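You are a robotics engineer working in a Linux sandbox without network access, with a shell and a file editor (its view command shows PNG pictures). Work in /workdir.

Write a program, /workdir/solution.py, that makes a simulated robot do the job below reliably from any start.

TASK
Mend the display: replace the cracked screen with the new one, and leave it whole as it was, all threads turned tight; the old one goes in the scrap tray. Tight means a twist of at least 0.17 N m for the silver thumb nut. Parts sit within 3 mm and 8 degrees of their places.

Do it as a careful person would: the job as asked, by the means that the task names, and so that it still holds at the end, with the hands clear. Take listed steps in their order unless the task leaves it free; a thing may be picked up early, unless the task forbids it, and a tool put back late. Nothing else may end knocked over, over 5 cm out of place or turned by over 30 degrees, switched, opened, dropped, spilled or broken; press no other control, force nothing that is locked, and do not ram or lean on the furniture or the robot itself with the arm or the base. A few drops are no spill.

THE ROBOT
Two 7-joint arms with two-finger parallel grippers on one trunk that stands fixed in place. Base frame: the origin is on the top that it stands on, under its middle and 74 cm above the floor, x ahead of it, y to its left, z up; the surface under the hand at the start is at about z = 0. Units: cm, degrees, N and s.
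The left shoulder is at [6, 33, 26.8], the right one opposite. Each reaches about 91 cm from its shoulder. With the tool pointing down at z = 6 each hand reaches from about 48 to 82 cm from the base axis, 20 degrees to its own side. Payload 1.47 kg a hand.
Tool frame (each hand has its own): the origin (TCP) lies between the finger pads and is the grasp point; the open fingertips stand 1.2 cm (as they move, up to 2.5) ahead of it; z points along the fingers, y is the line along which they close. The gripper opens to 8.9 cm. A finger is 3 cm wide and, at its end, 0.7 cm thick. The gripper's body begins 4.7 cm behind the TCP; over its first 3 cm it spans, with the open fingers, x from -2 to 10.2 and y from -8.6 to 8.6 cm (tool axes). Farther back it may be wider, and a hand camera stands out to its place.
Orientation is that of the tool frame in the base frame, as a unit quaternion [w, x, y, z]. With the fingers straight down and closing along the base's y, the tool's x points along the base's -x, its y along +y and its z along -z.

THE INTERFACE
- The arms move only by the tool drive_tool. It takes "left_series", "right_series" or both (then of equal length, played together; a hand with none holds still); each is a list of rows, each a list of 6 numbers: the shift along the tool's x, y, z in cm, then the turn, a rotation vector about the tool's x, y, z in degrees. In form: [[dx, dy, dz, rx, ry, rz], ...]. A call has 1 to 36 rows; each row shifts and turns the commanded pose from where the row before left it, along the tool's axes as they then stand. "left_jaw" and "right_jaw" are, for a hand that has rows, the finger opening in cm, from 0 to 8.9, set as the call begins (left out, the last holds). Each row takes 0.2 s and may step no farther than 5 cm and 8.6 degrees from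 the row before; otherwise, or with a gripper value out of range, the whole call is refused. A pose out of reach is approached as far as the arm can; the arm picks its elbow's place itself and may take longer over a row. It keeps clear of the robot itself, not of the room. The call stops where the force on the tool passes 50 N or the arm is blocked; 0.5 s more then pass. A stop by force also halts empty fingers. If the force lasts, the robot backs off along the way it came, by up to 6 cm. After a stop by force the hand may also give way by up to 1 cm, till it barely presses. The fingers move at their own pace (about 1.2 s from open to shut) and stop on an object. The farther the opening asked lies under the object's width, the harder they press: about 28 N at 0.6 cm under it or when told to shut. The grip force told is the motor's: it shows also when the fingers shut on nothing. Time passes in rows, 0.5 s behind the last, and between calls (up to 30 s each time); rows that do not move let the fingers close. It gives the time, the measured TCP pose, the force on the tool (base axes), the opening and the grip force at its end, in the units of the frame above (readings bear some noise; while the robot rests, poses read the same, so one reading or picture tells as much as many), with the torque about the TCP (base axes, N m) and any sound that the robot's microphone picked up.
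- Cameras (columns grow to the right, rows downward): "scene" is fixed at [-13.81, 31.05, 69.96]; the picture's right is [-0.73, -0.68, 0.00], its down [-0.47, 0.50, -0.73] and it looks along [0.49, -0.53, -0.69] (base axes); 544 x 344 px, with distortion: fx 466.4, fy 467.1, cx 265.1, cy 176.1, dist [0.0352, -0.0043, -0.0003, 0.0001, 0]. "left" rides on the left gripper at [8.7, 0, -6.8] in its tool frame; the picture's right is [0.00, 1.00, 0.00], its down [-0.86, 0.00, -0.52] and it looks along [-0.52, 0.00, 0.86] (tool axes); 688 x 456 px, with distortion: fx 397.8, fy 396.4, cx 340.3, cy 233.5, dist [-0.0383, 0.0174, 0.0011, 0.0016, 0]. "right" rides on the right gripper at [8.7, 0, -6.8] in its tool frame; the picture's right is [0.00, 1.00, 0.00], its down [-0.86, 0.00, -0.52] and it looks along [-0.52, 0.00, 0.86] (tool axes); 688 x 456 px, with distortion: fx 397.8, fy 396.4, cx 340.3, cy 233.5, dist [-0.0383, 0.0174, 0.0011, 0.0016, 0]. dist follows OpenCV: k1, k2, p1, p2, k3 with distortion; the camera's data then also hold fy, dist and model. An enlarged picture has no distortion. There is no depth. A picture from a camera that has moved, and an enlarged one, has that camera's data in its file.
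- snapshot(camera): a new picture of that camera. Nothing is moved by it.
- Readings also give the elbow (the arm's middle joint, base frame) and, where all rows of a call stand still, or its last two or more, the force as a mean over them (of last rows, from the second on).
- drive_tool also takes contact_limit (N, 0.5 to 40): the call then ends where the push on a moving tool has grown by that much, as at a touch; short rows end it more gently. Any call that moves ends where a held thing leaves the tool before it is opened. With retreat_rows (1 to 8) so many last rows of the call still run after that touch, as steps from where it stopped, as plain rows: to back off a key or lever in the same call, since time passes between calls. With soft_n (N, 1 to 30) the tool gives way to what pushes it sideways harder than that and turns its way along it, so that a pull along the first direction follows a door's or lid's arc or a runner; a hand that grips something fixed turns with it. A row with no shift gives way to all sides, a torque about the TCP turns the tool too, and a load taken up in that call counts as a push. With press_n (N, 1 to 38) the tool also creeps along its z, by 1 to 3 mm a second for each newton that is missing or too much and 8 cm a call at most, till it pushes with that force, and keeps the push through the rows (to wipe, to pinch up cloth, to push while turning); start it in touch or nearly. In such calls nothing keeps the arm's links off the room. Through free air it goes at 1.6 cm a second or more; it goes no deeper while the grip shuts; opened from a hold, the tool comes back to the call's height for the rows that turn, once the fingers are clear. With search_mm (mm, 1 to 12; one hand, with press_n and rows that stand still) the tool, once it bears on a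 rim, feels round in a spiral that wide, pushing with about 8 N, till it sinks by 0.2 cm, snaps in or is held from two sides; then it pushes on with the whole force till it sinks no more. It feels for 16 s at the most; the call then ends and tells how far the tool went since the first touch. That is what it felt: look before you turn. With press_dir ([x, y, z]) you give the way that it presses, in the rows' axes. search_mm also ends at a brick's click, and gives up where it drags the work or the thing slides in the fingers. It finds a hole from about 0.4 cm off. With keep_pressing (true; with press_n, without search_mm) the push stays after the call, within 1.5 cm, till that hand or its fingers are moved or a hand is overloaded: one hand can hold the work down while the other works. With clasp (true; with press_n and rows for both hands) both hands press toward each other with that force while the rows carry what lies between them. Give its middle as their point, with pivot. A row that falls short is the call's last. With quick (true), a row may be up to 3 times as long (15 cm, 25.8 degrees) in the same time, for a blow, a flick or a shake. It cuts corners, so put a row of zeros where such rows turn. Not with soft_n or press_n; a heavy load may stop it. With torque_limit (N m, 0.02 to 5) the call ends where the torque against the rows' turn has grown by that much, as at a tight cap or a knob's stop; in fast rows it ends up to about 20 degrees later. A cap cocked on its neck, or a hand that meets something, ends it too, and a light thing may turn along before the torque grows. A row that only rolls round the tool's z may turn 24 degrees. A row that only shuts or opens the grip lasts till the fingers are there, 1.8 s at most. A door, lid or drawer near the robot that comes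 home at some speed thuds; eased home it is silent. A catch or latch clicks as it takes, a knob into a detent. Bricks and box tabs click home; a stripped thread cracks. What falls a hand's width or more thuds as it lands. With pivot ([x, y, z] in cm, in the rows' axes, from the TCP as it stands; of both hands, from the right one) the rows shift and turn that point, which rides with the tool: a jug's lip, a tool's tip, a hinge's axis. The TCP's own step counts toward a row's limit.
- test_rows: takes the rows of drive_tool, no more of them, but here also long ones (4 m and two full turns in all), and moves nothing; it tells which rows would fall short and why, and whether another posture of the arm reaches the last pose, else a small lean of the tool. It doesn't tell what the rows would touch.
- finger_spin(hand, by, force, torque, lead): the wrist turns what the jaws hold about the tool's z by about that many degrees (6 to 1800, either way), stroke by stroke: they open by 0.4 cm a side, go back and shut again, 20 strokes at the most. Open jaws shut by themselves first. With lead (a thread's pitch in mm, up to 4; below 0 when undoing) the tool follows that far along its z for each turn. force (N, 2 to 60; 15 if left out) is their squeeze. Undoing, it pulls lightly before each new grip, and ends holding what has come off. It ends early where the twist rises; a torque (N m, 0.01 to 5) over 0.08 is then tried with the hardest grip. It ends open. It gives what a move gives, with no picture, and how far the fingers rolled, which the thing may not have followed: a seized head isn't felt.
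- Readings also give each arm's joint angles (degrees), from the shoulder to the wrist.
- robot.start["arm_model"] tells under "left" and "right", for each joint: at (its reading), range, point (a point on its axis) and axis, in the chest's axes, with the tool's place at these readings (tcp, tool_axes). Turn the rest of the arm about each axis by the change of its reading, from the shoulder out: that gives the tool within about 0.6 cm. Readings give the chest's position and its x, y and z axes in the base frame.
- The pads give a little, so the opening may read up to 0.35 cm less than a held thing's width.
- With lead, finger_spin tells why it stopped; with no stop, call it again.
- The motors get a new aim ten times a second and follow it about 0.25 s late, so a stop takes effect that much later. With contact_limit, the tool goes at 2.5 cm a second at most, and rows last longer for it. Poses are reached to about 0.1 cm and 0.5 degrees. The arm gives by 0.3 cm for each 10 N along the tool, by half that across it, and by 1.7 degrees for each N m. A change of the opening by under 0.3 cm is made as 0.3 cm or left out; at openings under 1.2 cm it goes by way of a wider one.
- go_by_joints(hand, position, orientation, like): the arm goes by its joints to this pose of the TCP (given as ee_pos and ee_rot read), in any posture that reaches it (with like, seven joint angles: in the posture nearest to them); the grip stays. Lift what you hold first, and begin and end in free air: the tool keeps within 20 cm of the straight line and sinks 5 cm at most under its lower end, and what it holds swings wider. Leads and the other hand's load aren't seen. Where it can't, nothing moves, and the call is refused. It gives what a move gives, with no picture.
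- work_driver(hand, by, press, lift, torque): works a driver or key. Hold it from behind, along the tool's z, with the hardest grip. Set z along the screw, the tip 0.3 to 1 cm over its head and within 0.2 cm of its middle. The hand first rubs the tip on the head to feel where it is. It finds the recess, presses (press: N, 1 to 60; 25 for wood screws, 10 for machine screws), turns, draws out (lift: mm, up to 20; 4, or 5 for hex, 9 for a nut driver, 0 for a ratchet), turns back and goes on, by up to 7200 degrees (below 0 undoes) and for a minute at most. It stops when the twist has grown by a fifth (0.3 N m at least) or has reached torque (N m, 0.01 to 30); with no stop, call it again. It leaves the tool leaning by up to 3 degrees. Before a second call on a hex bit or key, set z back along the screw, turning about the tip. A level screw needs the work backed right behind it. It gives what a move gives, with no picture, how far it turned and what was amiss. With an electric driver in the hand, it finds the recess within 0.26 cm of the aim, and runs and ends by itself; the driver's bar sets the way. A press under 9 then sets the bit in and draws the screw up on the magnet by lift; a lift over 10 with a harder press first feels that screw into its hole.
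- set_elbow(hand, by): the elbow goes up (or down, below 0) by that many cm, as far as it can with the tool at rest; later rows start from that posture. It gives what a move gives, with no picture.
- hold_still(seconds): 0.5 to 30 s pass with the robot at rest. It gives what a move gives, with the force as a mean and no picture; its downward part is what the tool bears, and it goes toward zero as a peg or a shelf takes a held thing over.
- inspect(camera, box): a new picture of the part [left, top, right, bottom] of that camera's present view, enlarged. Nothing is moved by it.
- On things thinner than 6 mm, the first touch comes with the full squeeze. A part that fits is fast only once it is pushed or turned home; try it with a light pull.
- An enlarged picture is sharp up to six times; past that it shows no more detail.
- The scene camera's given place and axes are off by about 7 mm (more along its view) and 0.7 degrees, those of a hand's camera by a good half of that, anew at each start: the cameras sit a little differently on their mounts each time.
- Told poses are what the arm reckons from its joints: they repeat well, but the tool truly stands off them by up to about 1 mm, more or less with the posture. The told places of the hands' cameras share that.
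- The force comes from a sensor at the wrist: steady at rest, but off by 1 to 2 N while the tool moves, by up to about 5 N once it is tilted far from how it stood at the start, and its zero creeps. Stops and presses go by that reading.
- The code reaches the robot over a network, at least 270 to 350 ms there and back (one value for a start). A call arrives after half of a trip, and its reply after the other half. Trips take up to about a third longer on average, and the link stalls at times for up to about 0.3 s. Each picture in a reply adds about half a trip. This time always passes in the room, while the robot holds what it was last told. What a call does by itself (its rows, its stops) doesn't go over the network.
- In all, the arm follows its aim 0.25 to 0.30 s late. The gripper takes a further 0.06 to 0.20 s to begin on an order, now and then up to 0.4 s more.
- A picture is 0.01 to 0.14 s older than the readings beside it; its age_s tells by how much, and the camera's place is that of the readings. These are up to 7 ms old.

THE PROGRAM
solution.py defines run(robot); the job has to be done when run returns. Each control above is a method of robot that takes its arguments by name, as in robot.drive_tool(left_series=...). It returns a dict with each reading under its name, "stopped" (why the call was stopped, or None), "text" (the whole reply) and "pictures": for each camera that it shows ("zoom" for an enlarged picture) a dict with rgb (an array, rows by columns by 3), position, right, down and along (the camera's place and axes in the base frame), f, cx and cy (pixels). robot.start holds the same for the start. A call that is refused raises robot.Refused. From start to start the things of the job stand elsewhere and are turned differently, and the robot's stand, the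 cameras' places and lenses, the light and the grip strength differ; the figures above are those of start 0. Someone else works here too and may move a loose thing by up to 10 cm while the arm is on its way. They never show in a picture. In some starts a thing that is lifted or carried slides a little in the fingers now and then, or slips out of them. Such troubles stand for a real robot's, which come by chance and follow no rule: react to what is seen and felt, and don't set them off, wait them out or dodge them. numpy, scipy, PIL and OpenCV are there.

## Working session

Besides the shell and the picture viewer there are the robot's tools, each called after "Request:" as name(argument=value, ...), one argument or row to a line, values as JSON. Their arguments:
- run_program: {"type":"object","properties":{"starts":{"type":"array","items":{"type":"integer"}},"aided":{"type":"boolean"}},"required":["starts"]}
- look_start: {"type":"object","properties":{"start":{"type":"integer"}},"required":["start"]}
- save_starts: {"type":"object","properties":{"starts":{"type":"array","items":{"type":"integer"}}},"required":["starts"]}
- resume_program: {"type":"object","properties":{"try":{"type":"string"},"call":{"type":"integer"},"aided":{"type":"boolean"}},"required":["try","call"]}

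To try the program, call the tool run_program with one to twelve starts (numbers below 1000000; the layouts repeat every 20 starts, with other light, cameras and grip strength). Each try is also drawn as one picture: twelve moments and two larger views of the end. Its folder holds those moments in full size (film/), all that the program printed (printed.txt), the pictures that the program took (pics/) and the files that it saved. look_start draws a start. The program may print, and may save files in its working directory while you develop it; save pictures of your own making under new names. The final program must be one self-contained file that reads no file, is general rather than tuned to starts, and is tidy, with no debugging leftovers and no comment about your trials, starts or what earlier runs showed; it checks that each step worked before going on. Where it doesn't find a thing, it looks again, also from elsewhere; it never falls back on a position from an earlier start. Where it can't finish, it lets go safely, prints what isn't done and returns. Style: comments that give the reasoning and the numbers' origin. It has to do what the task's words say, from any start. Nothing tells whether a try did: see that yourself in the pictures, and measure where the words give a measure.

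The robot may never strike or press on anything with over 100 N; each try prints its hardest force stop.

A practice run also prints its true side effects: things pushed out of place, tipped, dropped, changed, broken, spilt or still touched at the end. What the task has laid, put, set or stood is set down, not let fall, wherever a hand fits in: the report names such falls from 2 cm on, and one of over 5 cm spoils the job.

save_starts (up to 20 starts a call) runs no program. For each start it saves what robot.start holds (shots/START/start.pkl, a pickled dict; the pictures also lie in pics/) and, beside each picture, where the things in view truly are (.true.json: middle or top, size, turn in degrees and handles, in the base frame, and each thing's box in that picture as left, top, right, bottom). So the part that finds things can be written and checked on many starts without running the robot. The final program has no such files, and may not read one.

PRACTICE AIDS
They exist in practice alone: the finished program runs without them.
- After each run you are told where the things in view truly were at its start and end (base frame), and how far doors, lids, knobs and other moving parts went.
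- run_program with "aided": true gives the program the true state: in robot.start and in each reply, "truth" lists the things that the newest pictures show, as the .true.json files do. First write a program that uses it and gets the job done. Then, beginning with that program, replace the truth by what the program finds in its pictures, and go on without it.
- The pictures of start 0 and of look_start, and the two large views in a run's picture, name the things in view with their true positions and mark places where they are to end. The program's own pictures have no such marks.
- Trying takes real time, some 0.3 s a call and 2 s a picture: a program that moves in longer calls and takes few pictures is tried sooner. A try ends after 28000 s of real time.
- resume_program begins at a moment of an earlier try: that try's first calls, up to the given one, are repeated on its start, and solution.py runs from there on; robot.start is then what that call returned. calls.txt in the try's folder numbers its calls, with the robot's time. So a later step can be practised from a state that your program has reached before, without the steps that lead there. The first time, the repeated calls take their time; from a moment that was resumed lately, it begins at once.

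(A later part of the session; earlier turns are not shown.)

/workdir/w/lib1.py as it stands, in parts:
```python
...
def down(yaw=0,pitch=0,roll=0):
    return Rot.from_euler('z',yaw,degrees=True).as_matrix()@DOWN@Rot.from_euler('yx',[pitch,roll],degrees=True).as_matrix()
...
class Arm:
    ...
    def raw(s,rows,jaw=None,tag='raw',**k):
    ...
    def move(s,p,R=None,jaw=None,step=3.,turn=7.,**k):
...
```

```bash
cd /workdir; cut -c1-260 $(ls -d runs/* | tail -1)/printed.txt
```

```text
move t3/1 [30.01 25.01 34.94] err [ 0.01  0.01 -0.06] [-0.11  0.    0.11] F [-0.1, 0.0, -0.5] T [0.0, -0.01, 0.0] w 8.88 0.0 J [36, -45, -11, 133, -7, 91, -152] 
move t5/1 [ 28.02 -19.97  25.  ] err [0.02 0.03 0.  ] [-0.11 -0.    0.11] F [0.1, -0.1, -0.3] T [0.01, 0.0, 0.01] w 8.88 0.0 J [-40, -74, 44, 146, 42, 99, 162] 
move t8/2 [ 27.99 -13.98  13.98] err [-0.01  0.02 -0.02] [-0.24  0.24 -0.16] F [0.1, -0.2, 0.4] T [0.04, 0.0, 0.0] w 8.88 0.0 J [-22, -55, 60, 155, 49, 70, 91] 
gbj t10/2 [ 27.98 -14.01  13.98] err [-0.02 -0.01 -0.02] [-0.08  0.24  0.16] F [-0.1, 0.2, 0.0] T [-0.03, -0.01, -0.01] w 8.88 0.0 J [-21, -54, 59, 156, 48, 69, 92] 
gbj t11/3 [ 28.   -13.98  14.27] err [ 0.    0.02 -0.03] [-0.08  0.08  0.16] F [-0.1, 0.1, 0.0] T [-0.02, -0.02, -0.01] w 8.88 0.0 J [-19, -53, 58, 156, 46, 68, 93] 
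move t12/3 [27.96 -8.4  11.96] err [-0.04 -0.   -0.04] [-0.16  0.    0.  ] F [0.0, -0.3, 0.3] T [0.03, 0.02, 0.0] w 4.0 0.1 J [-23, -48, 70, 150, 51, 63, 99] 
gbj t14/4 [27.98 -8.44 12.  ] err [-0.02 -0.04  0.  ] [ 0.16 -0.    0.  ] F [0.2, -0.3, -0.2] T [0.04, 0.03, 0.0] w 4.0 0.0 J [-16, -38, 65, 151, 43, 56, 105] 
move t15/4 [27.99 -8.37  7.04] err [-0.01  0.03  0.04] [0.   0.16 0.  ] F [-0.2, 0.1, 0.1] T [0.0, -0.03, 0.0] w 4.0 0.0 J [-24, -31, 77, 154, 46, 44, 105] 
raw t16/4 [27.95 -8.4   6.95] err [-0.05  0.   -0.05] [-0.22 -0.06 -0.09] F [0.0, -0.2, -0.1] T [0.02, 0.01, 0.01] w 4.0 0.0 J [-28, -43, 81, 152, 57, 53, 157] 
jaw t18/6 [27.94 -8.38  6.95] err [-0.06  0.02 -0.05] [-0.14  0.08  0.13] F [0.0, -0.3, 0.3] T [0.04, 0.01, -0.02] w 2.32 17.7 J [-28, -43, 81, 152, 57, 53, 157] 
turn t22/9 [27.99 -8.44  7.1 ] err [-0.01  -0.04   0.017] [ 0.22 -0.06 -0.02] F [-0.3, 0.3, -0.7] T [0.13, -0.03, -0.01] w 2.27 16.5 J [16, -11, 34, 157, 12, 33, -110] 
pull t24/11 [27.98 -8.42  7.35] err [-0.02  -0.02  -0.033] [ 0.19 -0.17 -0.27] F [0.5, -0.5, -2.5] T [0.14, 0.03, -0.02] w 2.24 16.3 J [16, -12, 34, 157, 12, 33, -110] 
move t25/12 [27.97 -8.45 12.01] err [-0.03 -0.05  0.01] [ 0.33 -0.09 -0.27] F [-0.1, 0.1, -3.2] T [0.15, 0.0, 0.0] w 2.24 16.1 J [16, -21, 33, 154, 16, 44, -114] 
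   truth [('silver thumb nut', [28.0, -8.5, 10.2], -145.0, 2), ('silver thumb nut', [28.3, -19.7, 9.7], -89.0, 2), ('panel back case', [28.1, -14.0, 7.8], -89.0, 2)]
```

```bash
cd /workdir; cat w/lib1.py > solution.py; cat >> solution.py <<'E'
def find(r,n): return [t for t in r['truth'] if n in t['name'] and 'centre' in t][0]
def run(robot):
    c=np.array(find(robot.start,'case')['centre']); t=np.array(find(robot.start,'tray')['centre'])
    l=Arm(robot,'left'); l.move([30,15,35],down(0))
    a=Arm(robot,'right'); H='right'
    a.move([c[0]+6,c[1],28],down(0))
    a.move([c[0]+6,c[1],20],down(90))
    a.move([c[0],c[1],14],down(90))
    a.move([c[0],c[1],7.5],down(90))
    print(robot.test_rows(right_series=[[0,0,1,0,0,0]]*4)['text'])
    a.move([c[0],c[1],14],down(90))
    a.move([c[0]+4,c[1],14],down(180))
    a.move([t[0],t[1],14],down(180))
    a.move([t[0],t[1],5],down(180))
    print(robot.test_rows(right_series=[[0,0,1,0,0,0]]*3)['text'])
    robot.snapshot(camera='scene');robot.snapshot(camera='right')
    a.move([t[0],t[1],25],down(180))
    a.move([t[0]+3,t[1]-2,45],down(180))
    l.move([c[0],c[1]+10,25],down(0))
    l.move([c[0],c[1]+10,15],down(-90))
    l.move([c[0],c[1]-5.6,15],down(-90))
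    l.move([c[0],c[1]-5.6,9],down(-90))
    print(l.last['text'])
    robot.snapshot(camera='scene');robot.snapshot(camera='left')
    l.raw([[0,0,0,0,0,20]]*7)
    l.raw([[0,0,0,0,0,-20]]*14)
    l.raw([[0,0,0,0,0,20]]*14)
    l.raw([[0,0,0,0,0,-20]]*7)
    l.move([c[0],c[1]-5.6,12])
    l.move([c[0]-10,c[1],12])
    l.move([c[0]-10,c[1],3])
    robot.snapshot(camera='scene')
    l.move([c[0]-10,c[1],12])
    l.move([c[0]-2.5,c[1]+19.5,12])
    l.move([c[0]-2.5,c[1]+19.5,5])
    robot.snapshot(camera='left')
    l.move([c[0]+9,c[1]+19.5,5])
    robot.snapshot(camera='scene')
E
```

```text
(no output)
```

Request:
run_program(
  starts=[8,1],
  aided=true,
)

```text
start 8: the program ran to its end; ended at 61 s after 35 calls; force stops 2, the hardest at 62 N; side effects: pressed on wallx- with the arm or base; picture: runs/006_start8/film.png
truly, at the start (base frame, cm): new screen middle [20.5, -4.5, 1.6], turned -87.0 degrees; clear cover window middle [23.0, -24.0, 3.2], turned -90.0 degrees; black front bezel middle [23.0, -24.0, 3.8], turned -90.0 degrees; silver thumb nut middle [23.0, -18.4, 4.9], turned -90.0 degrees; silver thumb nut middle [23.0, -29.6, 4.9], turned -90.0 degrees; cracked screen middle [23.0, -24.0, 2.6], turned -90.0 degrees; scrap tray top [26.5, -44.0, 0.4], turned -90.0 degrees; display leaflet middle [48.5, -12.4, 13.3], turned -93.0 degrees; black stop cap middle [36.5, 12.5, 0.9], turned -90.0 degrees; yellow die spring middle [30.5, 12.5, 1.9], turned -90.0 degrees; pilot punch middle [23.9, 10.6, 1.8], turned -90.0 degrees; scrap tray middle [26.5, -44.0, 1.1], turned -90.0 degrees; panel back case middle [23.0, -24.0, 2.9], turned -90.0 degrees; square punch middle [23.9, 14.6, 1.8], turned -90.0 degrees; black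 stop cap middle [36.5, 19.0, 0.9], turned -90.0 degrees; yellow die spring middle [30.5, 19.0, 1.9], turned -90.0 degrees
truly, at the end (base frame, cm): new screen middle [20.5, -4.5, 1.6], turned -87.0 degrees; clear cover window middle [23.0, -23.9, 3.2], turned -90.0 degrees; black front bezel middle [23.0, -23.9, 3.8], turned -90.0 degrees; silver thumb nut middle [23.0, -18.3, 4.9], turned -90.0 degrees; silver thumb nut middle [23.0, -29.5, 4.9], turned -90.0 degrees; cracked screen middle [23.0, -23.9, 2.6], turned -90.0 degrees; panel back case middle [23.0, -23.9, 2.9], turned -90.0 degrees; scrap tray middle [26.5, -44.0, 1.1], turned -90.0 degrees; display leaflet middle [48.5, -12.4, 13.3], turned -93.0 degrees; steel dowel middle [18.9, 12.6, 2.0], turned -90.0 degrees; pilot punch middle [23.9, 10.6, 1.8], turned -90.0 degrees; square punch middle [23.9, 14.6, 1.8], turned -90.0 degrees; yellow die spring middle [30.5, 12.5, 1.9], turned -90.0 degrees; window punch middle [23.9, 19.2, 1.8], turned -90.0 degrees; black stop cap middle [36.5, 12.5, 0.9], turned -90.0 degrees
arm so far: 153 N', 'stops so far: 8, the hardest at 62 N']
move t50/15 [ 19.47 -16.15  11.99] err [-3.53 13.45 -0.01] [ -5.73  -0.95 111.62] F [-0.3, -0.2, 0.0] T [0.03, -0.05, 0.01] w 8.88 0.1 J [10, 89, 104, 114, -89, 103, -35] ['hardest press of base, trunk or arm so far: 153 N', 'stops so far: 8, the hardest at 62 N']
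move t51/15 [ 18.64 -19.17  12.06] err [5.64 4.83 0.  ] [ -8.13   1.24 112.03] F [0.5, -0.1, -0.2] T [0.04, 0.05, 0.0] w 8.88 0.1 J [14, 89, 103, 110, -91, 101, -35] ['left hand out of reach, approached as far as the arm can: row 3 (row 3: the arm would meet the other arm; short by 2.9 cm and 0.0 degrees)', 'hardest press of base, trunk or arm so far: 153 N', 'stops so far: 9, the hardest at 62 N', 'stopped in row 3 (right hand): the force on the tool passed its limit at 50 N (the readings are from after the stop); the commanded pose is now the measured one']
move t53/16 [ 19.47 -20.3    4.52] err [6.47 3.7  1.52] [ -9.84   3.35 111.83] F [-0.7, -2.9, 20.1] T [-0.9, -0.12, -0.12] w 8.95 1.8 J [12, 94, 95, 112, -101, 93, -35] ['hardest press of base, trunk or arm so far: 153 N', 'stops so far: 9, the hardest at 62 N']
move t55/18 [ 18.66 -19.08  12.1 ] err [5.66 4.92 0.1 ] [ -7.46   0.76 112.04] F [0.0, -0.2, 0.1] T [0.02, 0.01, 0.0] w 8.88 0.1 J [14, 89, 103, 109, -91, 102, -35] ['hardest press of base, trunk or arm so far: 153 N', 'stops so far: 9, the hardest at 62 N']
move t57/19 [  7.22 -19.36  11.09] err [-13.28 -14.86  -0.91] [ -7.55   0.67 112.15] F [-0.3, -0.3, -0.5] T [0.05, -0.06, 0.01] w 8.88 0.1 J [25, 88, 102, 112, -90, 101, -21] ['left hand out of reach, approached as far as the arm can: row 4 (row 4: the arm would meet the other arm; short by 0.5 cm and 0.0 degrees)', 'hardest press of base, trunk or arm so far: 153 N', 'stops so far: 9, the hardest at 62 N']
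move t58/19 [  7.77 -19.88   4.32] err [-12.73 -15.38  -0.68] [ -7.55   0.86 111.92] F [-0.3, -0.2, 0.0] T [0.03, -0.03, 0.01] w 8.88 0.1 J [24, 92, 95, 113, -97, 96, -22] ['hardest press of base, trunk or arm so far: 153 N', 'stops so far: 9, the hardest at 62 N']
move t60/20 [  4.52 -11.68   3.48] err [-27.48  -7.18  -1.52] [ -7.55   0.86 112.03] F [0.0, 0.1, -0.4] T [-0.02, -0.01, 0.0] w 8.88 0.0 J [16, 93, 93, 130, -97, 97, -12] ["left hand out of reach, approached as far as the arm can: row 4 (row 4: the arm would meet the robot's body; short by 2.6 cm and 0.0 degrees)", 'hardest press of base, trunk or arm so far: 153 N', 'stops so far: 9, the hardest at 62 N']

start 1: the program ran to its end; ended at 58 s after 35 calls; force stops 0; side effects: none; picture: runs/006_start1/film.png
truly, at the start (base frame, cm): new screen middle [20.5, 5.5, 1.6], turned -87.0 degrees; clear cover window middle [23.0, -14.0, 3.2], turned -90.0 degrees; black front bezel middle [23.0, -14.0, 3.8], turned -90.0 degrees; silver thumb nut middle [23.0, -8.4, 4.9], turned -90.0 degrees; silver thumb nut middle [23.0, -19.6, 4.9], turned -90.0 degrees; cracked screen middle [23.0, -14.0, 2.6], turned -90.0 degrees; scrap tray top [26.5, -34.0, 0.4], turned -90.0 degrees; scrap tray middle [26.5, -34.0, 1.1], turned -90.0 degrees; display leaflet middle [50.2, -23.0, 13.3], turned -97.0 degrees; panel back case middle [23.0, -14.0, 2.9], turned -90.0 degrees; black stop cap middle [36.5, 22.5, 0.9], turned -90.0 degrees; yellow die spring middle [30.5, 22.5, 1.9], turned -90.0 degrees
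truly, at the end (base frame, cm): new screen middle [20.5, 5.5, 1.6], turned -87.0 degrees; clear cover window middle [23.0, -14.0, 3.2], turned -90.0 degrees; black front bezel middle [23.0, -14.0, 3.8], turned -90.0 degrees; silver thumb nut middle [23.0, -8.4, 4.9], turned -90.0 degrees; silver thumb nut middle [23.0, -19.6, 4.9], turned -90.0 degrees; cracked screen middle [23.0, -14.0, 2.6], turned -90.0 degrees; scrap tray top [26.5, -34.0, 0.4], turned -90.0 degrees; panel back case middle [23.0, -14.0, 2.9], turned -90.0 degrees; pilot punch middle [23.9, 20.6, 1.8], turned -90.0 degrees; steel dowel middle [18.9, 22.6, 2.0], turned -90.0 degrees; square punch middle [23.9, 24.6, 1.8], turned -90.0 degrees; steel dowel middle [18.9, 27.4, 2.0], turned -90.0 degrees; yellow die spring middle [30.5, 22.5, 1.9], turned -90.0 degrees; scrap tray middle [26.5, -34.0, 1.1], turned -90.0 degrees; window punch middle [23.9, 29.2, 1.8], turned -90.0 degrees; display leaflet middle [50.2, -23.0, 13.3], turned -97.0 degrees
2, 0.3] T [0.0, 0.0, 0.0] w 8.88 0.0 J [175, -60, -86, 117, -62, 79, -175] ['left hand out of reach, approached as far as the arm can: row 1 (row 1: joint 1, 7 at its end (1 is at the shoulder); short by 0.1 cm and 4.0 degrees)']
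raw t41/12 [ 23.15 -11.98  14.54] err [0.15 7.62 5.54] [ -0.11   0.57 124.04] F [0.1, 0.0, 0.1] T [0.0, 0.02, 0.0] w 8.88 0.1 J [175, -39, -96, 119, -44, 64, 95] 
raw t45/13 [ 23.17 -12.02  14.56] err [0.17 7.58 5.56] [ -0.33   0.62 123.74] F [-0.1, 0.1, 0.1] T [-0.01, -0.01, 0.01] w 8.88 0.2 J [175, -61, -86, 117, -62, 80, -175] 
raw t47/14 [ 23.19 -11.99  14.54] err [0.19 7.61 5.54] [ -0.3    0.1  124.19] F [-0.1, -0.1, 0.1] T [0.01, -0.01, 0.0] w 8.88 0.0 J [176, -40, -96, 119, -45, 64, -45] 
move t48/14 [ 23.12 -12.    17.58] err [0.12 7.6  5.58] [ -0.4    0.2  123.94] F [0.0, 0.1, 0.3] T [0.0, 0.01, 0.0] w 8.88 0.1 J [173, -38, -92, 117, -42, 68, -47] 
move t50/15 [ 23.5  -12.97  17.7 ] err [10.5   1.03  5.7 ] [ -0.5    0.89 123.93] F [0.0, 0.0, 0.1] T [0.0, 0.0, 0.0] w 8.88 0.0 J [175, -39, -93, 115, -43, 68, -46] ['left hand out of reach, approached as far as the arm can: row 1 (row 1: joint 1 at its end (1 is at the shoulder); short by 1.9 cm and 1.0 degrees)']
move t51/15 [ 23.5  -12.94  17.12] err [10.5   1.06 14.12] [ -1.19   0.8  124.44] F [0.2, 0.0, 0.3] T [0.0, 0.03, 0.0] w 8.88 0.0 J [175, -43, -92, 115, -47, 69, -44] ['left hand out of reach, approached as far as the arm can: row 1 (row 1: joint 1 at its end (1 is at the shoulder); short by 2.4 cm and 0.0 degrees)']
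move t53/16 [ 23.47 -12.72  26.06] err [10.47  1.28 14.06] [ -1.19   0.8  124.44] F [0.2, 0.1, 0.1] T [-0.02, 0.03, 0.0] w 8.88 0.0 J [172, -38, -83, 107, -39, 80, -48] 
move t54/16 [ 17.37 -14.23  26.08] err [ -3.13 -19.73  14.08] [ -1.19   0.6  124.44] F [0.0, 0.0, 0.0] T [0.0, 0.01, 0.0] w 8.88 0.0 J [176, -25, -87, 109, -27, 73, -49] ['left hand out of reach, approached as far as the arm can: row 3 (row 3: the arm would meet the other arm; short by 2.7 cm and 0.0 degrees)']
move t55/16 [ 17.42 -14.23  26.06] err [ -3.08 -19.73  21.06] [ -1.19   0.8  124.44] F [0.2, 0.0, 0.1] T [0.01, 0.03, 0.0] w 8.88 0.1 J [176, -25, -87, 109, -27, 73, -49] ['left hand out of reach, approached as far as the arm can: row 1 (row 1: the arm would meet the other arm; short by 2.3 cm and 0.0 degrees)']
move t57/17 [10.94 -4.7  25.83] err [-21.06 -10.2   20.83] [ -0.99   1.19 124.44] F [0.1, -0.2, 0.3] T [0.04, 0.02, 0.0] w 8.88 0.0 J [149, -37, -54, 130, -31, 75, -36]
```

```bash
cd /workdir; for d in $(ls -d runs/* | tail -2); do echo $d; cut -c1-400 $d/printed.txt | sed 's/F \[.*J/J/' | grep -v '^right_\|^left_\|chest'; done
```

```text
runs/006_start1
move t2/1 [29.95 15.02 34.98] err [-0.05  0.02 -0.02] [-0.11 -0.11 -0.11] J [26, -35, 7, 128, 4, 87, -148] 
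move t5/1 [ 28.95 -13.94  28.01] err [-0.05  0.06  0.01] [-0.23 -0.   -0.  ] J [-47, -76, 47, 134, 48, 108, 166] 
move t8/1 [ 28.98 -13.97  19.98] err [-0.02  0.03 -0.02] [-0.24  0.41  0.  ] J [-29, -62, 54, 147, 46, 84, 88] 
move t10/2 [ 22.98 -14.02  13.95] err [-0.02 -0.02 -0.05] [-0.24  0.08 -0.32] J [-15, -71, 58, 160, 54, 82, 92] 
move t11/2 [ 22.96 -13.96   7.44] err [-0.04  0.04 -0.06] [ 0.    0.16 -0.16] J [-7, -50, 65, 166, 56, 57, 98] 
every row is in reach
move t13/3 [ 22.93 -14.02  13.95] err [-0.07 -0.02 -0.05] [ 0.16 -0.   -0.16] J [-4, -59, 52, 162, 45, 71, 101] 
move t17/4 [ 26.97 -13.96  13.98] err [-0.03  0.04 -0.02] [-0.11  0.23 -0.34] J [4, -38, 39, 159, 28, 56, 20] 
move t19/4 [ 26.42 -34.05  13.93] err [-0.08 -0.05 -0.07] [ 0.11  0.23 -0.34] J [-12, -55, 10, 173, 9, 63, -10] 
move t20/5 [ 26.39 -34.09   4.99] err [-0.11 -0.09 -0.01] [-0.11  0.23 -0.46] J [-13, -36, 17, 181, 17, 35, -13] 
right hand would fall short: row 2, 3 (row 2: the arm would meet the robot's body; short by 0.9 cm and 0.0 degrees; another posture of the arm reaches the last pose)
move t24/6 [ 26.45 -34.    24.96] err [-0.05 -0.   -0.04] [-0.11  0.11 -0.57] J [-17, -59, 10, 156, 8, 83, -12] 
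move t26/7 [ 29.43 -36.06  45.03] err [-0.07 -0.06  0.03] [-0.11  0.23 -0.57] J [-19, -40, 6, 113, 4, 107, -13] 
move t29/8 [23.01 -4.1  25.04] err [ 0.01 -0.1   0.04] [ 0.11  0.   -0.11] J [33, -14, 30, 126, 8, 67, -121] 
move t33/9 [22.97 -4.   14.99] err [-0.03  0.   -0.01] [0.24 0.08 0.16] J [149, -33, -78, 135, -38, 59, -175] 
move t34/10 [ 23.01 -12.12  14.98] err [ 0.01  7.48 -0.02] [-0.08  0.08 -0.  ] J [175, -50, -91, 117, -53, 72, -164] ['left hand out of reach, approached as far as the arm can: row 4 (row 4: joint 1 at its end (1 is at the shoulder); short by 2.3 cm and 0.0 degrees)']
move t36/10 [ 23.19 -12.11  14.59] err [0.19 7.49 5.59] [-0.16 -0.   -0.  ] J [175, -52, -90, 117, -56, 73, -163] ['left hand out of reach, approached as far as the arm can: row 1 (row 1: joint 1 at its end (1 is at the shoulder); short by 2.5 cm and 0.0 degrees)']
t: 35.5
left hand out of reach, approached as far as the arm can: row 1 (row 1: joint 1 at its end (1 is at the shoulder); short by 2.5 cm and 0.0 degrees)
left joints allow a turn about the tool's z of: [10.0, -340.0]
raw t38/11 [ 23.14 -12.02  14.54] err [0.14 7.58 5.54] [ -0.52   0.55 123.83] J [175, -60, -86, 117, -62, 79, -175] ['left hand out of reach, approached as far as the arm can: row 1 (row 1: joint 1, 7 at its end (1 is at the shoulder); short by 0.1 cm and 4.0 degrees)']
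raw t41/12 [ 23.15 -11.98  14.54] err [0.15 7.62 5.54] [ -0.11   0.57 124.04] J [175, -39, -96, 119, -44, 64, 95] 
raw t45/13 [ 23.17 -12.02  14.56] err [0.17 7.58 5.56] [ -0.33   0.62 123.74] J [175, -61, -86, 117, -62, 80, -175] 
raw t47/14 [ 23.19 -11.99  14.54] err [0.19 7.61 5.54] [ -0.3    0.1  124.19] J [176, -40, -96, 119, -45, 64, -45] 
move t48/14 [ 23.12 -12.    17.58] err [0.12 7.6  5.58] [ -0.4    0.2  123.94] J [173, -38, -92, 117, -42, 68, -47] 
move t50/15 [ 23.5  -12.97  17.7 ] err [10.5   1.03  5.7 ] [ -0.5    0.89 123.93] J [175, -39, -93, 115, -43, 68, -46] ['left hand out of reach, approached as far as the arm can: row 1 (row 1: joint 1 at its end (1 is at the shoulder); short by 1.9 cm and 1.0 degrees)']
move t51/15 [ 23.5  -12.94  17.12] err [10.5   1.06 14.12] [ -1.19   0.8  124.44] J [175, -43, -92, 115, -47, 69, -44] ['left hand out of reach, approached as far as the arm can: row 1 (row 1: joint 1 at its end (1 is at the shoulder); short by 2.4 cm and 0.0 degrees)']
move t53/16 [ 23.47 -12.72  26.06] err [10.47  1.28 14.06] [ -1.19   0.8  124.44] J [172, -38, -83, 107, -39, 80, -48] 
move t54/16 [ 17.37 -14.23  26.08] err [ -3.13 -19.73  14.08] [ -1.19   0.6  124.44] J [176, -25, -87, 109, -27, 73, -49] ['left hand out of reach, approached as far as the arm can: row 3 (row 3: the arm would meet the other arm; short by 2.7 cm and 0.0 degrees)']
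move t55/16 [ 17.42 -14.23  26.06] err [ -3.08 -19.73  21.06] [ -1.19   0.8  124.44] J [176, -25, -87, 109, -27, 73, -49] ['left hand out of reach, approached as far as the arm can: row 1 (row 1: the arm would meet the other arm; short by 2.3 cm and 0.0 degrees)']
move t57/17 [10.94 -4.7  25.83] err [-21.06 -10.2   20.83] [ -0.99   1.19 124.44] J [149, -37, -54, 130, -31, 75, -36] 
runs/006_start8
move t2/1 [30.   14.95 35.01] err [ 0.   -0.05  0.01] [-0.11  0.    0.  ] J [40, -34, -2, 128, -1, 87, -142] 
move t5/1 [ 28.97 -24.07  27.97] err [-0.03 -0.07 -0.03] [-0.11 -0.23  0.11] J [-41, -67, 37, 144, 34, 97, 160] 
move t9/2 [ 28.98 -24.08  19.92] err [-0.02 -0.08 -0.08] [ 0.16 -0.    0.16] J [-16, -54, 31, 158, 26, 74, 86] 
move t10/2 [ 22.99 -24.09  13.96] err [-0.01 -0.09 -0.04] [ 0.08 -0.24  0.  ] J [-4, -69, 34, 173, 33, 74, 90] 
move t13/3 [ 23.09 -24.44   7.76] err [ 0.09 -0.44  0.  ] [ 0.    0.49 -0.65] J [43, -52, -26, 181, -26, 51, 134] ['the right forearm leant on something, up to 178 N', 'hardest press of base, trunk or arm so far: 148 N', 'stops so far: 1', 'stopped in row 3 (right hand): the arm was blocked (forearm on something outside); the commanded pose is now 
every row is in reach
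move t16/3 [ 22.97 -24.69   7.91] err [-0.03 -0.69  0.  ] [-0.89  0.73 -0.49] J [40, -51, -21, 181, -21, 52, 131] ['the right forearm leant on something, up to 63 N', 'hardest press of base, trunk or arm so far: 148 N', 'stops so far: 2', 'stopped in row 2 (right hand): the arm was blocked (forearm on something outside); the commanded pose is now t
move t19/4 [ 24.13 -25.04   9.45] err [-2.87 -1.04  0.  ] [ -1.7   -0.12 -66.33] J [41, -51, -22, 178, -22, 55, 106] ['the right forearm leant on something, up to 52 N', 'hardest press of base, trunk or arm so far: 148 N', 'stops so far: 3', 'stopped in row 5 (right hand): the arm was blocked (forearm on something outside); the commanded pose is now
move t21/5 [ 23.24 -25.63   9.81] err [-3.26 18.37  0.  ] [ -2.18  -0.73 -66.48] J [38, -55, -18, 179, -20, 58, 105] ["right hand out of reach, approached as far as the arm can: row 2 (row 2: the arm would meet the robot's body; short by 1.1 cm and 0.0 degrees)", 'the right forearm leant on something, up to 155 N', 'hardest press of base, trunk or
move t23/5 [ 23.39 -26.1    6.82] err [-3.11 17.9  -0.  ] [ -2.43  -0.   -67.15] J [43, -50, -32, 181, -32, 52, 111] ['the right forearm leant on something, up to 117 N', 'hardest press of base, trunk or arm so far: 153 N', 'stops so far: 5', 'stopped in row 2 (right hand): the arm was blocked (forearm on something outside); the commanded pose i
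every row is in reach
move t27/7 [ 23.28 -26.37   7.08] err [-3.22 17.63  0.  ] [ -3.4   -0.24 -67.46] J [41, -50, -28, 180, -30, 52, 110] ['the right forearm leant on something, up to 60 N', 'hardest press of base, trunk or arm so far: 153 N', 'stops so far: 6', 'stopped in row 2 (right hand): the arm was blocked (forearm on something outside); the commanded pose is no
move t29/7 [ 23.27 -26.57   8.43] err [-6.23 19.43  0.  ] [ -3.77  -0.61 -67.29] J [38, -53, -23, 180, -25, 56, 107] ['the right forearm leant on something, up to 64 N', 'hardest press of base, trunk or arm so far: 153 N', 'stops so far: 7', 'stopped in row 2 (right hand): the arm was blocked (forearm on something outside); the commanded pose is n
move t32/9 [ 23.31 -12.38  25.58] err [0.31 1.62 0.58] [0.11 0.   0.  ] J [50, 2, 20, 110, -1, 68, -110] ['left hand out of reach, approached as far as the arm can: row 11 (row 11: the arm would meet the other arm; short by 1.9 cm and 0.0 degrees)', 'hardest press of base, trunk or arm so far: 153 N', 'stops so far: 7']
move t36/10 [ 23.39 -12.36  15.64] err [0.39 1.64 0.64] [-0.24 -0.24  0.16] J [-3, 31, 80, 118, -36, 61, -175] ['hardest press of base, trunk or arm so far: 153 N', 'stops so far: 7']
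move t37/10 [ 23.37 -15.82  15.53] err [ 0.37 13.78  0.53] [ 0.08  0.08 -0.16] J [7, 38, 75, 110, -40, 65, -172] ['left hand out of reach, approached as far as the arm can: row 2 (row 2: the arm would meet the other arm; short by 1.7 cm and 0.0 degrees)', 'hardest press of base, trunk or arm so far: 153 N', 'stops so far: 7']
move t38/11 [ 23.16 -16.27  10.58] err [ 0.16 13.33  1.58] [-2.51  0.08 -0.65] J [9, 41, 70, 114, -46, 57, -169] ['hardest press of base, trunk or arm so far: 153 N', 'stops so far: 7']
t: 38.0
left joints allow a turn about the tool's z of: [10.0, -360.0]
hardest press of base, trunk or arm so far: 153 N
stops so far: 7
raw t41/12 [ 23.7  -16.07  10.62] err [ 0.7  13.53  1.62] [ -0.52   3.14 119.52] J [5, 91, 102, 110, -87, 99, -175] ['left hand out of reach, approached as far as the arm can: row 2 (row 2: joint 7 at its end (1 is at the shoulder); short by 0.0 cm and 19.0 degrees)', 'hardest press of base, trunk or arm so far: 153 N', 'stops so far: 7']
raw t44/13 [ 19.55 -16.27  10.15] err [-3.45 13.33  0.  ] [ -1.05  -6.21 -21.46] J [9, 85, 99, 114, -88, 97, -28] ['hardest press of base, trunk or arm so far: 153 N', 'stops so far: 8, the hardest at 62 N', 'stopped in row 9 (left hand): the force on the tool passed its limit at 62 N (the readings are from after the stop) (hand on the other ar
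raw t46/14 [ 19.54 -16.15  10.12] err [-3.46 13.45 -0.03] [ -5.65  -0.94 111.32] J [9, 90, 102, 114, -90, 102, -176] ['left hand out of reach, approached as far as the arm can: row 8 (row 8: joint 7 at its end (1 is at the shoulder); short by 0.0 cm and 12.0 degrees)', 'hardest press of base, trunk or arm so far: 153 N', 'stops so far: 8, the ha
raw t48/15 [ 19.63 -16.22  10.11] err [-3.37 13.38 -0.04] [ -5.83  -0.86 111.84] J [9, 90, 102, 114, -90, 102, -35] ['hardest press of base, trunk or arm so far: 153 N', 'stops so far: 8, the hardest at 62 N']
move t50/15 [ 19.47 -16.15  11.99] err [-3.53 13.45 -0.01] [ -5.73  -0.95 111.62] J [10, 89, 104, 114, -89, 103, -35] ['hardest press of base, trunk or arm so far: 153 N', 'stops so far: 8, the hardest at 62 N']
move t51/15 [ 18.64 -19.17  12.06] err [5.64 4.83 0.  ] [ -8.13   1.24 112.03] J [14, 89, 103, 110, -91, 101, -35] ['left hand out of reach, approached as far as the arm can: row 3 (row 3: the arm would meet the other arm; short by 2.9 cm and 0.0 degrees)', 'hardest press of base, trunk or arm so far: 153 N', 'stops so far: 9, the hardest at 62 N'
move t53/16 [ 19.47 -20.3    4.52] err [6.47 3.7  1.52] [ -9.84   3.35 111.83] J [12, 94, 95, 112, -101, 93, -35] ['hardest press of base, trunk or arm so far: 153 N', 'stops so far: 9, the hardest at 62 N']
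move t55/18 [ 18.66 -19.08  12.1 ] err [5.66 4.92 0.1 ] [ -7.46   0.76 112.04] J [14, 89, 103, 109, -91, 102, -35] ['hardest press of base, trunk or arm so far: 153 N', 'stops so far: 9, the hardest at 62 N']
move t57/19 [  7.22 -19.36  11.09] err [-13.28 -14.86  -0.91] [ -7.55   0.67 112.15] J [25, 88, 102, 112, -90, 101, -21] ['left hand out of reach, approached as far as the arm can: row 4 (row 4: the arm would meet the other arm; short by 0.5 cm and 0.0 degrees)', 'hardest press of base, trunk or arm so far: 153 N', 'stops so far: 9, the hardest
move t58/19 [  7.77 -19.88   4.32] err [-12.73 -15.38  -0.68] [ -7.55   0.86 111.92] J [24, 92, 95, 113, -97, 96, -22] ['hardest press of base, trunk or arm so far: 153 N', 'stops so far: 9, the hardest at 62 N']
move t60/20 [  4.52 -11.68   3.48] err [-27.48  -7.18  -1.52] [ -7.55   0.86 112.03] J [16, 93, 93, 130, -97, 97, -12] ["left hand out of reach, approached as far as the arm can: row 4 (row 4: the arm would meet the robot's body; short by 2.6 cm and 0.0 degrees)", 'hardest press of base, trunk or arm so far: 153 N', 'stops so far: 9, the hardest 
```

View /workdir/runs/006_start8/film.png

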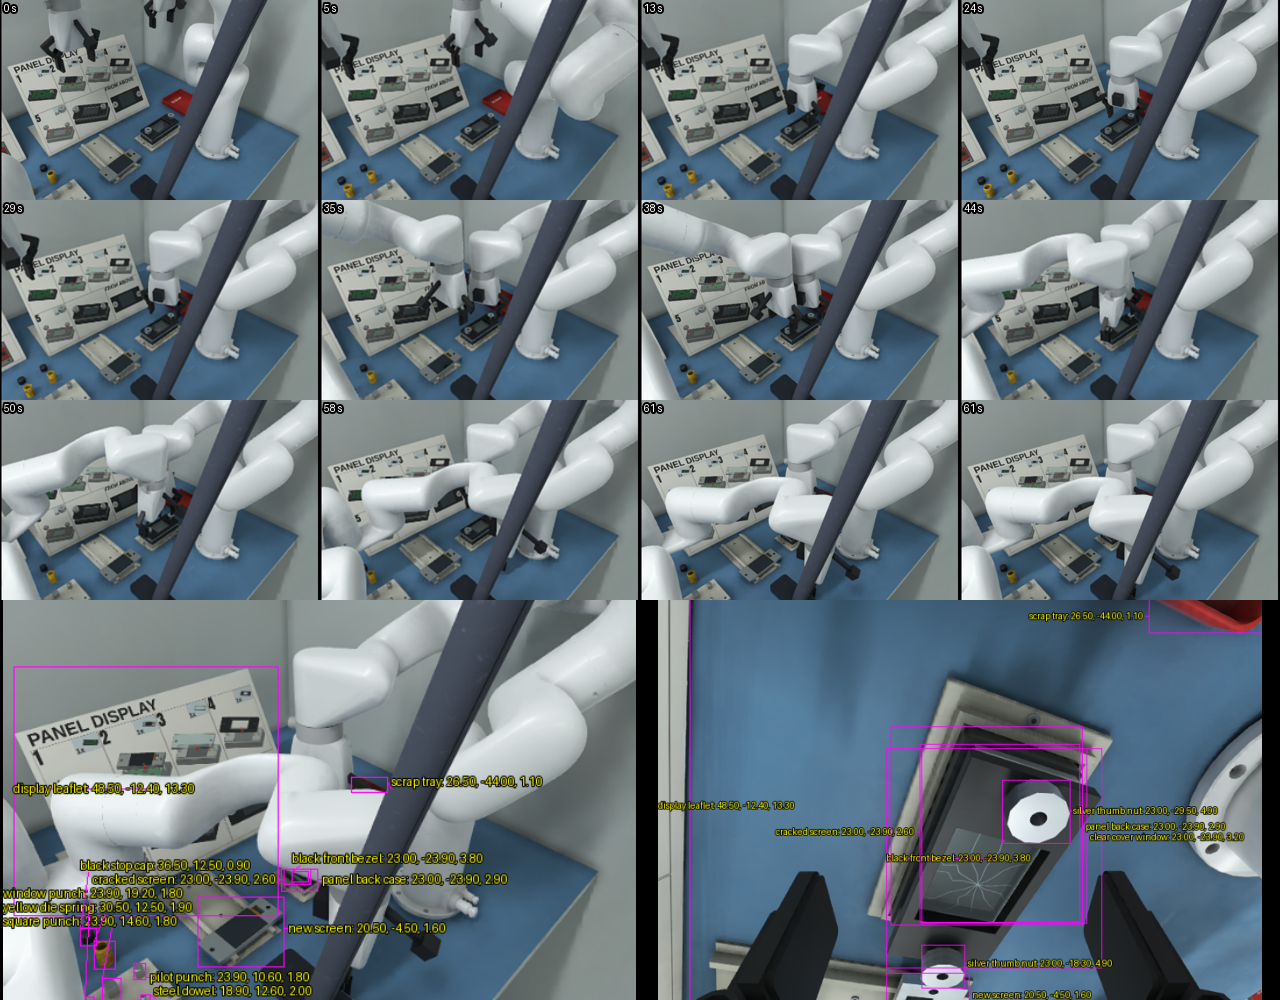

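```bash
cd /workdir; cat > w/kin.py <<'E'
import numpy as np, pickle
from scipy.spatial.transform import Rotation as Rot
from scipy.optimize import least_squares
np.set_printoptions(precision=2,suppress=True,linewidth=200)
class Kin:
    def __init__(s,m,chest=(0,0,26.8)):
        s.at=np.array(m['at']); s.P=np.array(m['point'])+chest; s.A=np.array(m['axis']); s.A/=np.linalg.norm(s.A,axis=1)[:,None]
        s.tcp=np.array(m['tcp'])+chest; s.R=np.array(m['tool_axes']).T; s.range=np.array(m['range'])
    def fk(s,q):
        R=np.eye(3); t=np.zeros(3); pts=[]; ax=[]
        for i in range(7):
            pts.append(R@s.P[i]+t); ax.append(R@s.A[i])
            r=Rot.from_rotvec(s.A[i]*np.radians(q[i]-s.at[i])).as_matrix()
            t=t+R@(s.P[i]-r@s.P[i]); R=R@r
        return R@s.tcp+t,R@s.R,np.array(pts),np.array(ax)
    def ik(s,p,R,q0,w=None,fix=None):
        def f(q):
            a,b,_,_=s.fk(q)
            r=[a-p,np.degrees(Rot.from_matrix(b@R.T).as_rotvec())]
            if fix is not None: r.append([q[fix[0]]-fix[1]])
            return np.concatenate(r)
        o=least_squares(f,np.clip(q0,s.range[:,0]+.1,s.range[:,1]-.1),bounds=(s.range[:,0],s.range[:,1]))
        return o.x,np.abs(o.fun).max()
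DOWN=np.diag([-1.,1,-1])
def down(yaw=0,pitch=0,roll=0):
    return Rot.from_euler('z',yaw,degrees=True).as_matrix()@DOWN@Rot.from_euler('yx',[pitch,roll],degrees=True).as_matrix()
if __name__=='__main__':
    st=pickle.load(open('shots/8/start.pkl','rb'))
    k=Kin(st['arm_model']['right'])
    p,R,pts,ax=k.fk([43,-52,-26,181,-26,51,134]); print(p,pts)
    for name,p,yaw in (('case8',[23,-24,4.6],90),('tray1',[26.5,-34,2.7],180),('tray8',[26.5,-44,2.7],180),('case1',[23,-14,4.6],90)):
        print(name)
        q=np.array([0,-30,0,175,0,40,0.])
        for j3 in (0,30,60,90,110,130,150):
            q,e=k.ik(np.array(p,float),down(yaw),q,fix=(2,j3)); print('  ',q.round(0),round(e,2),'elbow',k.fk(q)[2][3],'wrist',k.fk(q)[2][5])
    k=Kin(st['arm_model']['left'])
    for p in ([23,-29.6,7],[23,-29.6,16],[23,-8.4,7],[20.5,5.5,3.6],[32,5.5,3.6],[14,-10,3],[26.5,-34,2.7]):
      for yaw in (90,):
        q,e=k.ik(np.array(p,float),down(yaw),np.array([60,20,0,100,0,60,0.]),fix=(2,0)); print(p,yaw,q.round(0),round(e,2),'elbow',k.fk(q)[2][3],'wrist',k.fk(q)[2][5])
    for s in range(20):
        st=pickle.load(open(f'shots/{s}/start.pkl','rb'))
        c=st['pictures']['left']; R=Rot.from_quat(np.roll(st['left_ee_rot'],-1)).as_matrix()
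        print(s,st['left_joint angles'],st['right_joint angles'],st['right_elbow'],R.T@(c['position']-st['left_ee_pos']),(R.T@c['along'])*100,c['f'],c['cx'],c['cy'])
E
python3 w/kin.py
```

```text
[ 23.12 -24.22   7.79] [[  6.   -33.    26.8 ]
 [  6.   -33.    26.8 ]
 [-10.88 -48.74  44.84]
 [ -7.2  -48.45  48.56]
 [ 17.65 -29.56  32.45]
 [ 17.65 -29.56  32.45]
 [ 23.15 -24.3   22.77]]
case8
   [ 28. -34.  -0. 181.  -0.  34. 118.] 1.08 elbow [ -4.82 -38.71  53.94] wrist [ 17.58 -26.87  29.61]
   [ 10. -38.  30. 181.  31.  38.  99.] 0.65 elbow [ -8.87 -32.99  52.59] wrist [ 16.3  -24.85  29.48]
   [ -9. -54.  60. 180.  60.  54.  82.] 0.0 elbow [-15.27 -25.13  46.08] wrist [ 15.49 -22.9   29.28]
   [ -25. -116.   90.  177.   91.  116.   69.] 0.46 elbow [-15.74 -17.23  13.96] wrist [ 15.83 -21.27  28.81]
   [ -11. -116.  109.  181.  109.  116.   78.] 3.82 elbow [-18.1 -23.1  12.4] wrist [ 14.55 -22.79  25.35]
   [  -3. -116.  129.  181.  129.  115.   86.] 7.08 elbow [-18.65 -27.65  11.  ] wrist [ 14.47 -23.78  22.04]
   [   8. -116.  149.  181.  149.  115.   97.] 9.57 elbow [-18.51 -33.69   9.92] wrist [ 14.26 -25.41  19.49]
tray1
   [ -3. -25.  -0. 181.  -0.  24.  -3.] 0.38 elbow [ -1.59 -32.62  55.58] wrist [ 19.37 -33.65  27.42]
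   [-20. -28.  30. 181.  31.  27. -21.] 0.0 elbow [ -2.06 -27.22  54.87] wrist [ 19.42 -31.27  27.38]
   [-41. -37.  60. 178.  58.  38. -38.] 0.0 elbow [ -2.66 -19.37  51.81] wrist [ 20.54 -29.31  27.38]
   [-58. -98.  90. 175.  91.  98. -53.] 0.0 elbow [-4.7  -5.53 22.69] wrist [ 21.93 -27.94  27.38]
   [ -45. -116.  110.  179.  110.  115.  -44.] 2.36 elbow [ -8.58 -11.42  12.38] wrist [ 19.4  -28.56  24.91]
   [ -34. -116.  129.  181.  129.  115.  -34.] 5.2 elbow [-12.43 -15.79  10.98] wrist [ 17.99 -29.46  22.  ]
   [ -23. -116.  149.  181.  149.  115.  -23.] 7.65 elbow [-15.41 -21.06   9.91] wrist [ 16.98 -30.74  19.47]
tray8
   [-28. -18.  -0. 177.  -0.  22. -28.] 0.0 elbow [  2.2  -30.95  56.26] wrist [ 19.82 -40.41  27.38]
   [-50. -20.  30. 176.  25.  24. -44.] 0.0 elbow [  4.27 -26.93  55.89] wrist [ 21.07 -38.7   27.38]
   [-72. -28.  60. 173.  50.  32. -61.] 0.0 elbow [  6.88 -20.85  53.96] wrist [ 22.83 -37.36  27.38]
   [ -92. -102.   90.  169.   92.  101.  -81.] 0.0 elbow [12.32 -4.51 20.91] wrist [ 25.3  -36.5   27.38]
   [ -77. -116.  109.  175.  112.  113.  -72.] 3.35 elbow [ 5.23 -6.95 12.41] wrist [ 22.07 -35.56  23.88]
   [ -59. -116.  129.  181.  130.  114.  -60.] 5.07 elbow [-3.17 -9.51 10.98] wrist [ 18.34 -35.    22.  ]
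   [ -48. -116.  149.  181.  150.  114.  -49.] 7.51 elbow [ -8.15 -12.98   9.91] wrist [ 16.88 -35.7   19.47]
case1
   [ 48. -19.   0. 172.  -0.  27. 138.] 0.0 elbow [  2.89 -36.47  56.2 ] wrist [ 17.94 -19.66  29.28]
   [ 24. -21.  30. 171.  22.  29. 123.] 0.0 elbow [ -0.82 -33.22  55.78] wrist [ 16.67 -18.2   29.28]
   [  0. -30.  60. 169.  47.  37. 106.] 0.0 elbow [ -6.62 -28.53  53.39] wrist [ 15.72 -16.14  29.28]
   [ -21. -116.   90.  166.   97.  115.   85.] 1.43 elbow [-16.79 -18.76  13.99] wrist [ 15.1  -13.67  27.81]
   [  -3. -116.  109.  173.  113.  112.   94.] 5.43 elbow [-19.27 -26.54  12.45] wrist [ 12.73 -17.3   23.61]
   [  17. -116.  129.  181.  130.  114.  107.] 6.79 elbow [-19.01 -36.31  11.  ] wrist [ 10.84 -21.46  22.04]
   [  28. -116.  149.  181.  150.  113.  118.] 9.23 elbow [-16.82 -41.98   9.92] wrist [ 11.18 -23.05  19.49]
[23, -29.6, 7] 90 [ 75.  45.   0.  78.   0.  57. -15.] 0.0 elbow [12.38  9.5  43.92] wrist [ 21.01 -22.27  31.68]
[23, -29.6, 16] 90 [ 75.  39.   0.  73.   0.  68. -15.] 0.0 elbow [11.92 11.2  46.19] wrist [ 21.01 -22.27  40.68]
[23, -8.4, 7] 90 [ 68.  11.   0. 133.   0.  36. -22.] 0.0 elbow [10.02 23.22 54.63] wrist [20.11 -1.38 31.68]
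[20.5, 5.5, 3.6] 90 [ 62.  -5.  -0. 161.  -0.  24. -28.] 0.0 elbow [ 7.18 30.76 56.46] wrist [16.96 12.22 28.28]
[32, 5.5, 3.6] 90 [ 47.   5.   0. 148.   0.  27. -43.] 0.0 elbow [11.51 27.18 55.47] wrist [26.78 11.02 28.28]
[14, -10, 3] 90 [ 79.  15.  -0. 136.   0.  29. -11.] 0.0 elbow [ 8.31 20.59 53.76] wrist [12.61 -2.53 27.68]
[26.5, -34, 2.7] 90 [ 73.  62.   0.  54.   0.  63. -17.] 0.0 elbow [14.3   5.87 35.8 ] wrist [ 24.28 -26.74  27.38]
0 [45.6, 4.0, 3.3, 101.4, -0.3, 74.6, -130.9] [-52.9, -61.2, 26.4, 147.3, 23.1, 91.1, 141.0] [-6.3, -12.92, 45.11] [ 8.73 -0.03 -6.82] [-51.7    0.14  85.6 ] 397.8 340.3 233.5
1 [27.8, 10.0, 13.7, 85.0, -2.4, 85.3, -138.5] [-62.4, -65.1, 40.5, 147.5, 36.0, 90.9, 138.0] [-2.49, -9.42, 42.79] [ 8.71 -0.05 -6.82] [-51.73   0.1   85.59] 397.8 340.3 233.5
2 [37.1, 14.7, 7.0, 94.6, -1.8, 70.8, -135.5] [-62.7, -38.0, 30.9, 137.1, 18.9, 77.4, 138.3] [1.78, -18.91, 52.71] [ 8.71  0.01 -6.71] [-51.69  -0.3   85.6 ] 397.8 340.3 233.5
3 [30.2, 10.9, 11.8, 97.3, -2.4, 72.0, -137.6] [-55.1, -61.9, 20.0, 143.0, 17.7, 97.1, 136.9] [-6.0, -12.71, 44.88] [ 8.62 -0.05 -6.8 ] [-51.75  -0.04  85.56] 397.8 340.3 233.5
4 [33.7, 17.2, 12.1, 96.1, -3.8, 67.2, -133.2] [-55.2, -63.3, 30.9, 151.3, 27.5, 88.4, 139.3] [-5.61, -11.61, 43.98] [ 8.62  0.07 -6.82] [-51.74  -0.12  85.58] 397.8 340.3 233.5
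5 [45.4, 7.1, 5.9, 94.1, -0.7, 78.8, -128.6] [-68.4, -22.4, 36.8, 129.5, 14.2, 69.2, 141.5] [6.19, -25.09, 55.5] [ 8.69 -0.06 -6.83] [-51.71  -0.02  85.59] 397.8 340.3 233.5
6 [27.1, 11.0, 15.5, 84.8, -2.9, 84.6, -137.4] [-54.1, -62.6, 22.2, 146.5, 19.7, 93.9, 137.9] [-6.4, -12.59, 44.61] [ 8.57  0.08 -6.83] [-51.73   0.1   85.58] 397.8 340.3 233.5
7 [44.8, 8.0, 7.1, 90.4, -1.0, 81.6, -127.9] [-55.8, -42.6, 28.0, 133.6, 18.7, 85.8, 144.0] [-1.2, -18.01, 51.5] [ 8.71 -0.04 -6.84] [-51.69  -0.    85.6 ] 397.8 340.3 233.5
8 [44.8, 5.2, 5.1, 100.0, -0.5, 74.8, -130.0] [-69.6, -20.0, 43.3, 118.5, 14.0, 76.7, 148.6] [7.1, -25.7, 55.6] [ 8.63  0.07 -6.84] [-51.55   0.08  85.69] 397.8 340.3 233.5
9 [45.8, 6.1, 4.7, 97.0, -0.5, 76.9, -129.4] [-54.2, -62.8, 22.2, 146.8, 19.7, 93.9, 137.8] [-6.3, -12.52, 44.52] [ 8.63  0.07 -6.83] [-51.78   0.02  85.55] 397.8 340.3 233.5
10 [33.2, 13.4, 10.6, 79.8, -2.5, 86.9, -136.3] [-57.5, -54.5, 22.9, 137.8, 18.5, 94.3, 137.6] [-3.6, -14.1, 47.71] [ 8.56 -0.02 -6.84] [-51.63   0.03  85.63] 397.8 340.3 233.5
11 [33.8, 11.2, 8.4, 88.1, -1.7, 80.8, -137.6] [-86.6, -65.4, 38.0, 126.0, 36.4, 109.4, 125.3] [7.8, -7.91, 42.81] [ 8.59 -0.06 -6.81] [-51.68  -0.08  85.61] 397.8 340.3 233.5
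12 [44.6, 17.9, 1.2, 87.2, -0.4, 74.8, -134.1] [-54.6, -63.0, 24.9, 148.1, 22.0, 92.4, 138.2] [-6.11, -12.2, 44.29] [ 8.58 -0.04 -6.8 ] [-51.77  -0.07  85.56] 397.8 340.3 233.5
13 [36.2, 11.0, 5.5, 87.0, -1.0, 82.1, -138.3] [-64.1, -66.1, 33.4, 145.8, 30.4, 95.4, 134.0] [-2.28, -9.2, 42.7] [ 8.7   0.08 -6.8 ] [-51.83  -0.03  85.53] 397.8 340.3 233.5
14 [27.3, 13.0, 16.3, 96.9, -3.8, 70.8, -135.5] [-52.0, -64.2, 21.4, 151.6, 19.3, 90.8, 137.9] [-7.4, -12.71, 44.0] [ 8.72 -0.06 -6.81] [-51.81  -0.18  85.53] 397.8 340.3 233.5
15 [29.1, 21.7, 11.2, 85.1, -4.3, 73.5, -139.3] [-55.0, -35.8, 23.2, 124.9, 13.4, 88.6, 143.9] [0.09, -20.99, 53.4] [ 8.76 -0.08 -6.83] [-51.79   0.04  85.54] 397.8 340.3 233.5
16 [47.2, 5.2, 2.5, 93.9, -0.3, 81.0, -130.3] [-57.9, -61.5, 23.5, 141.2, 20.9, 97.6, 136.8] [-4.69, -12.0, 45.01] [ 8.71 -0.05 -6.82] [-51.82  -0.11  85.53] 397.8 340.3 233.5
17 [38.1, 3.0, 10.3, 103.8, -0.6, 73.3, -131.5] [-53.8, -62.1, 30.8, 150.4, 26.9, 88.1, 140.8] [-5.91, -12.2, 44.52] [ 8.72 -0.07 -6.83] [-51.62   0.    85.65] 397.8 340.3 233.5
18 [41.2, 3.4, 7.2, 103.3, -0.3, 73.6, -131.4] [-87.5, -60.7, 46.5, 129.1, 39.7, 99.0, 127.2] [8.81, -9.12, 44.3] [ 8.61 -0.09 -6.84] [-51.67  -0.07  85.61] 397.8 340.3 233.5
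19 [42.3, 4.1, 6.9, 99.0, -0.5, 76.9, -130.7] [-61.4, -62.7, 34.1, 142.5, 29.9, 94.8, 138.6] [-2.91, -10.51, 44.11] [ 8.64  0.08 -6.82] [-51.8    0.1   85.54] 397.8 340.3 233.5
```

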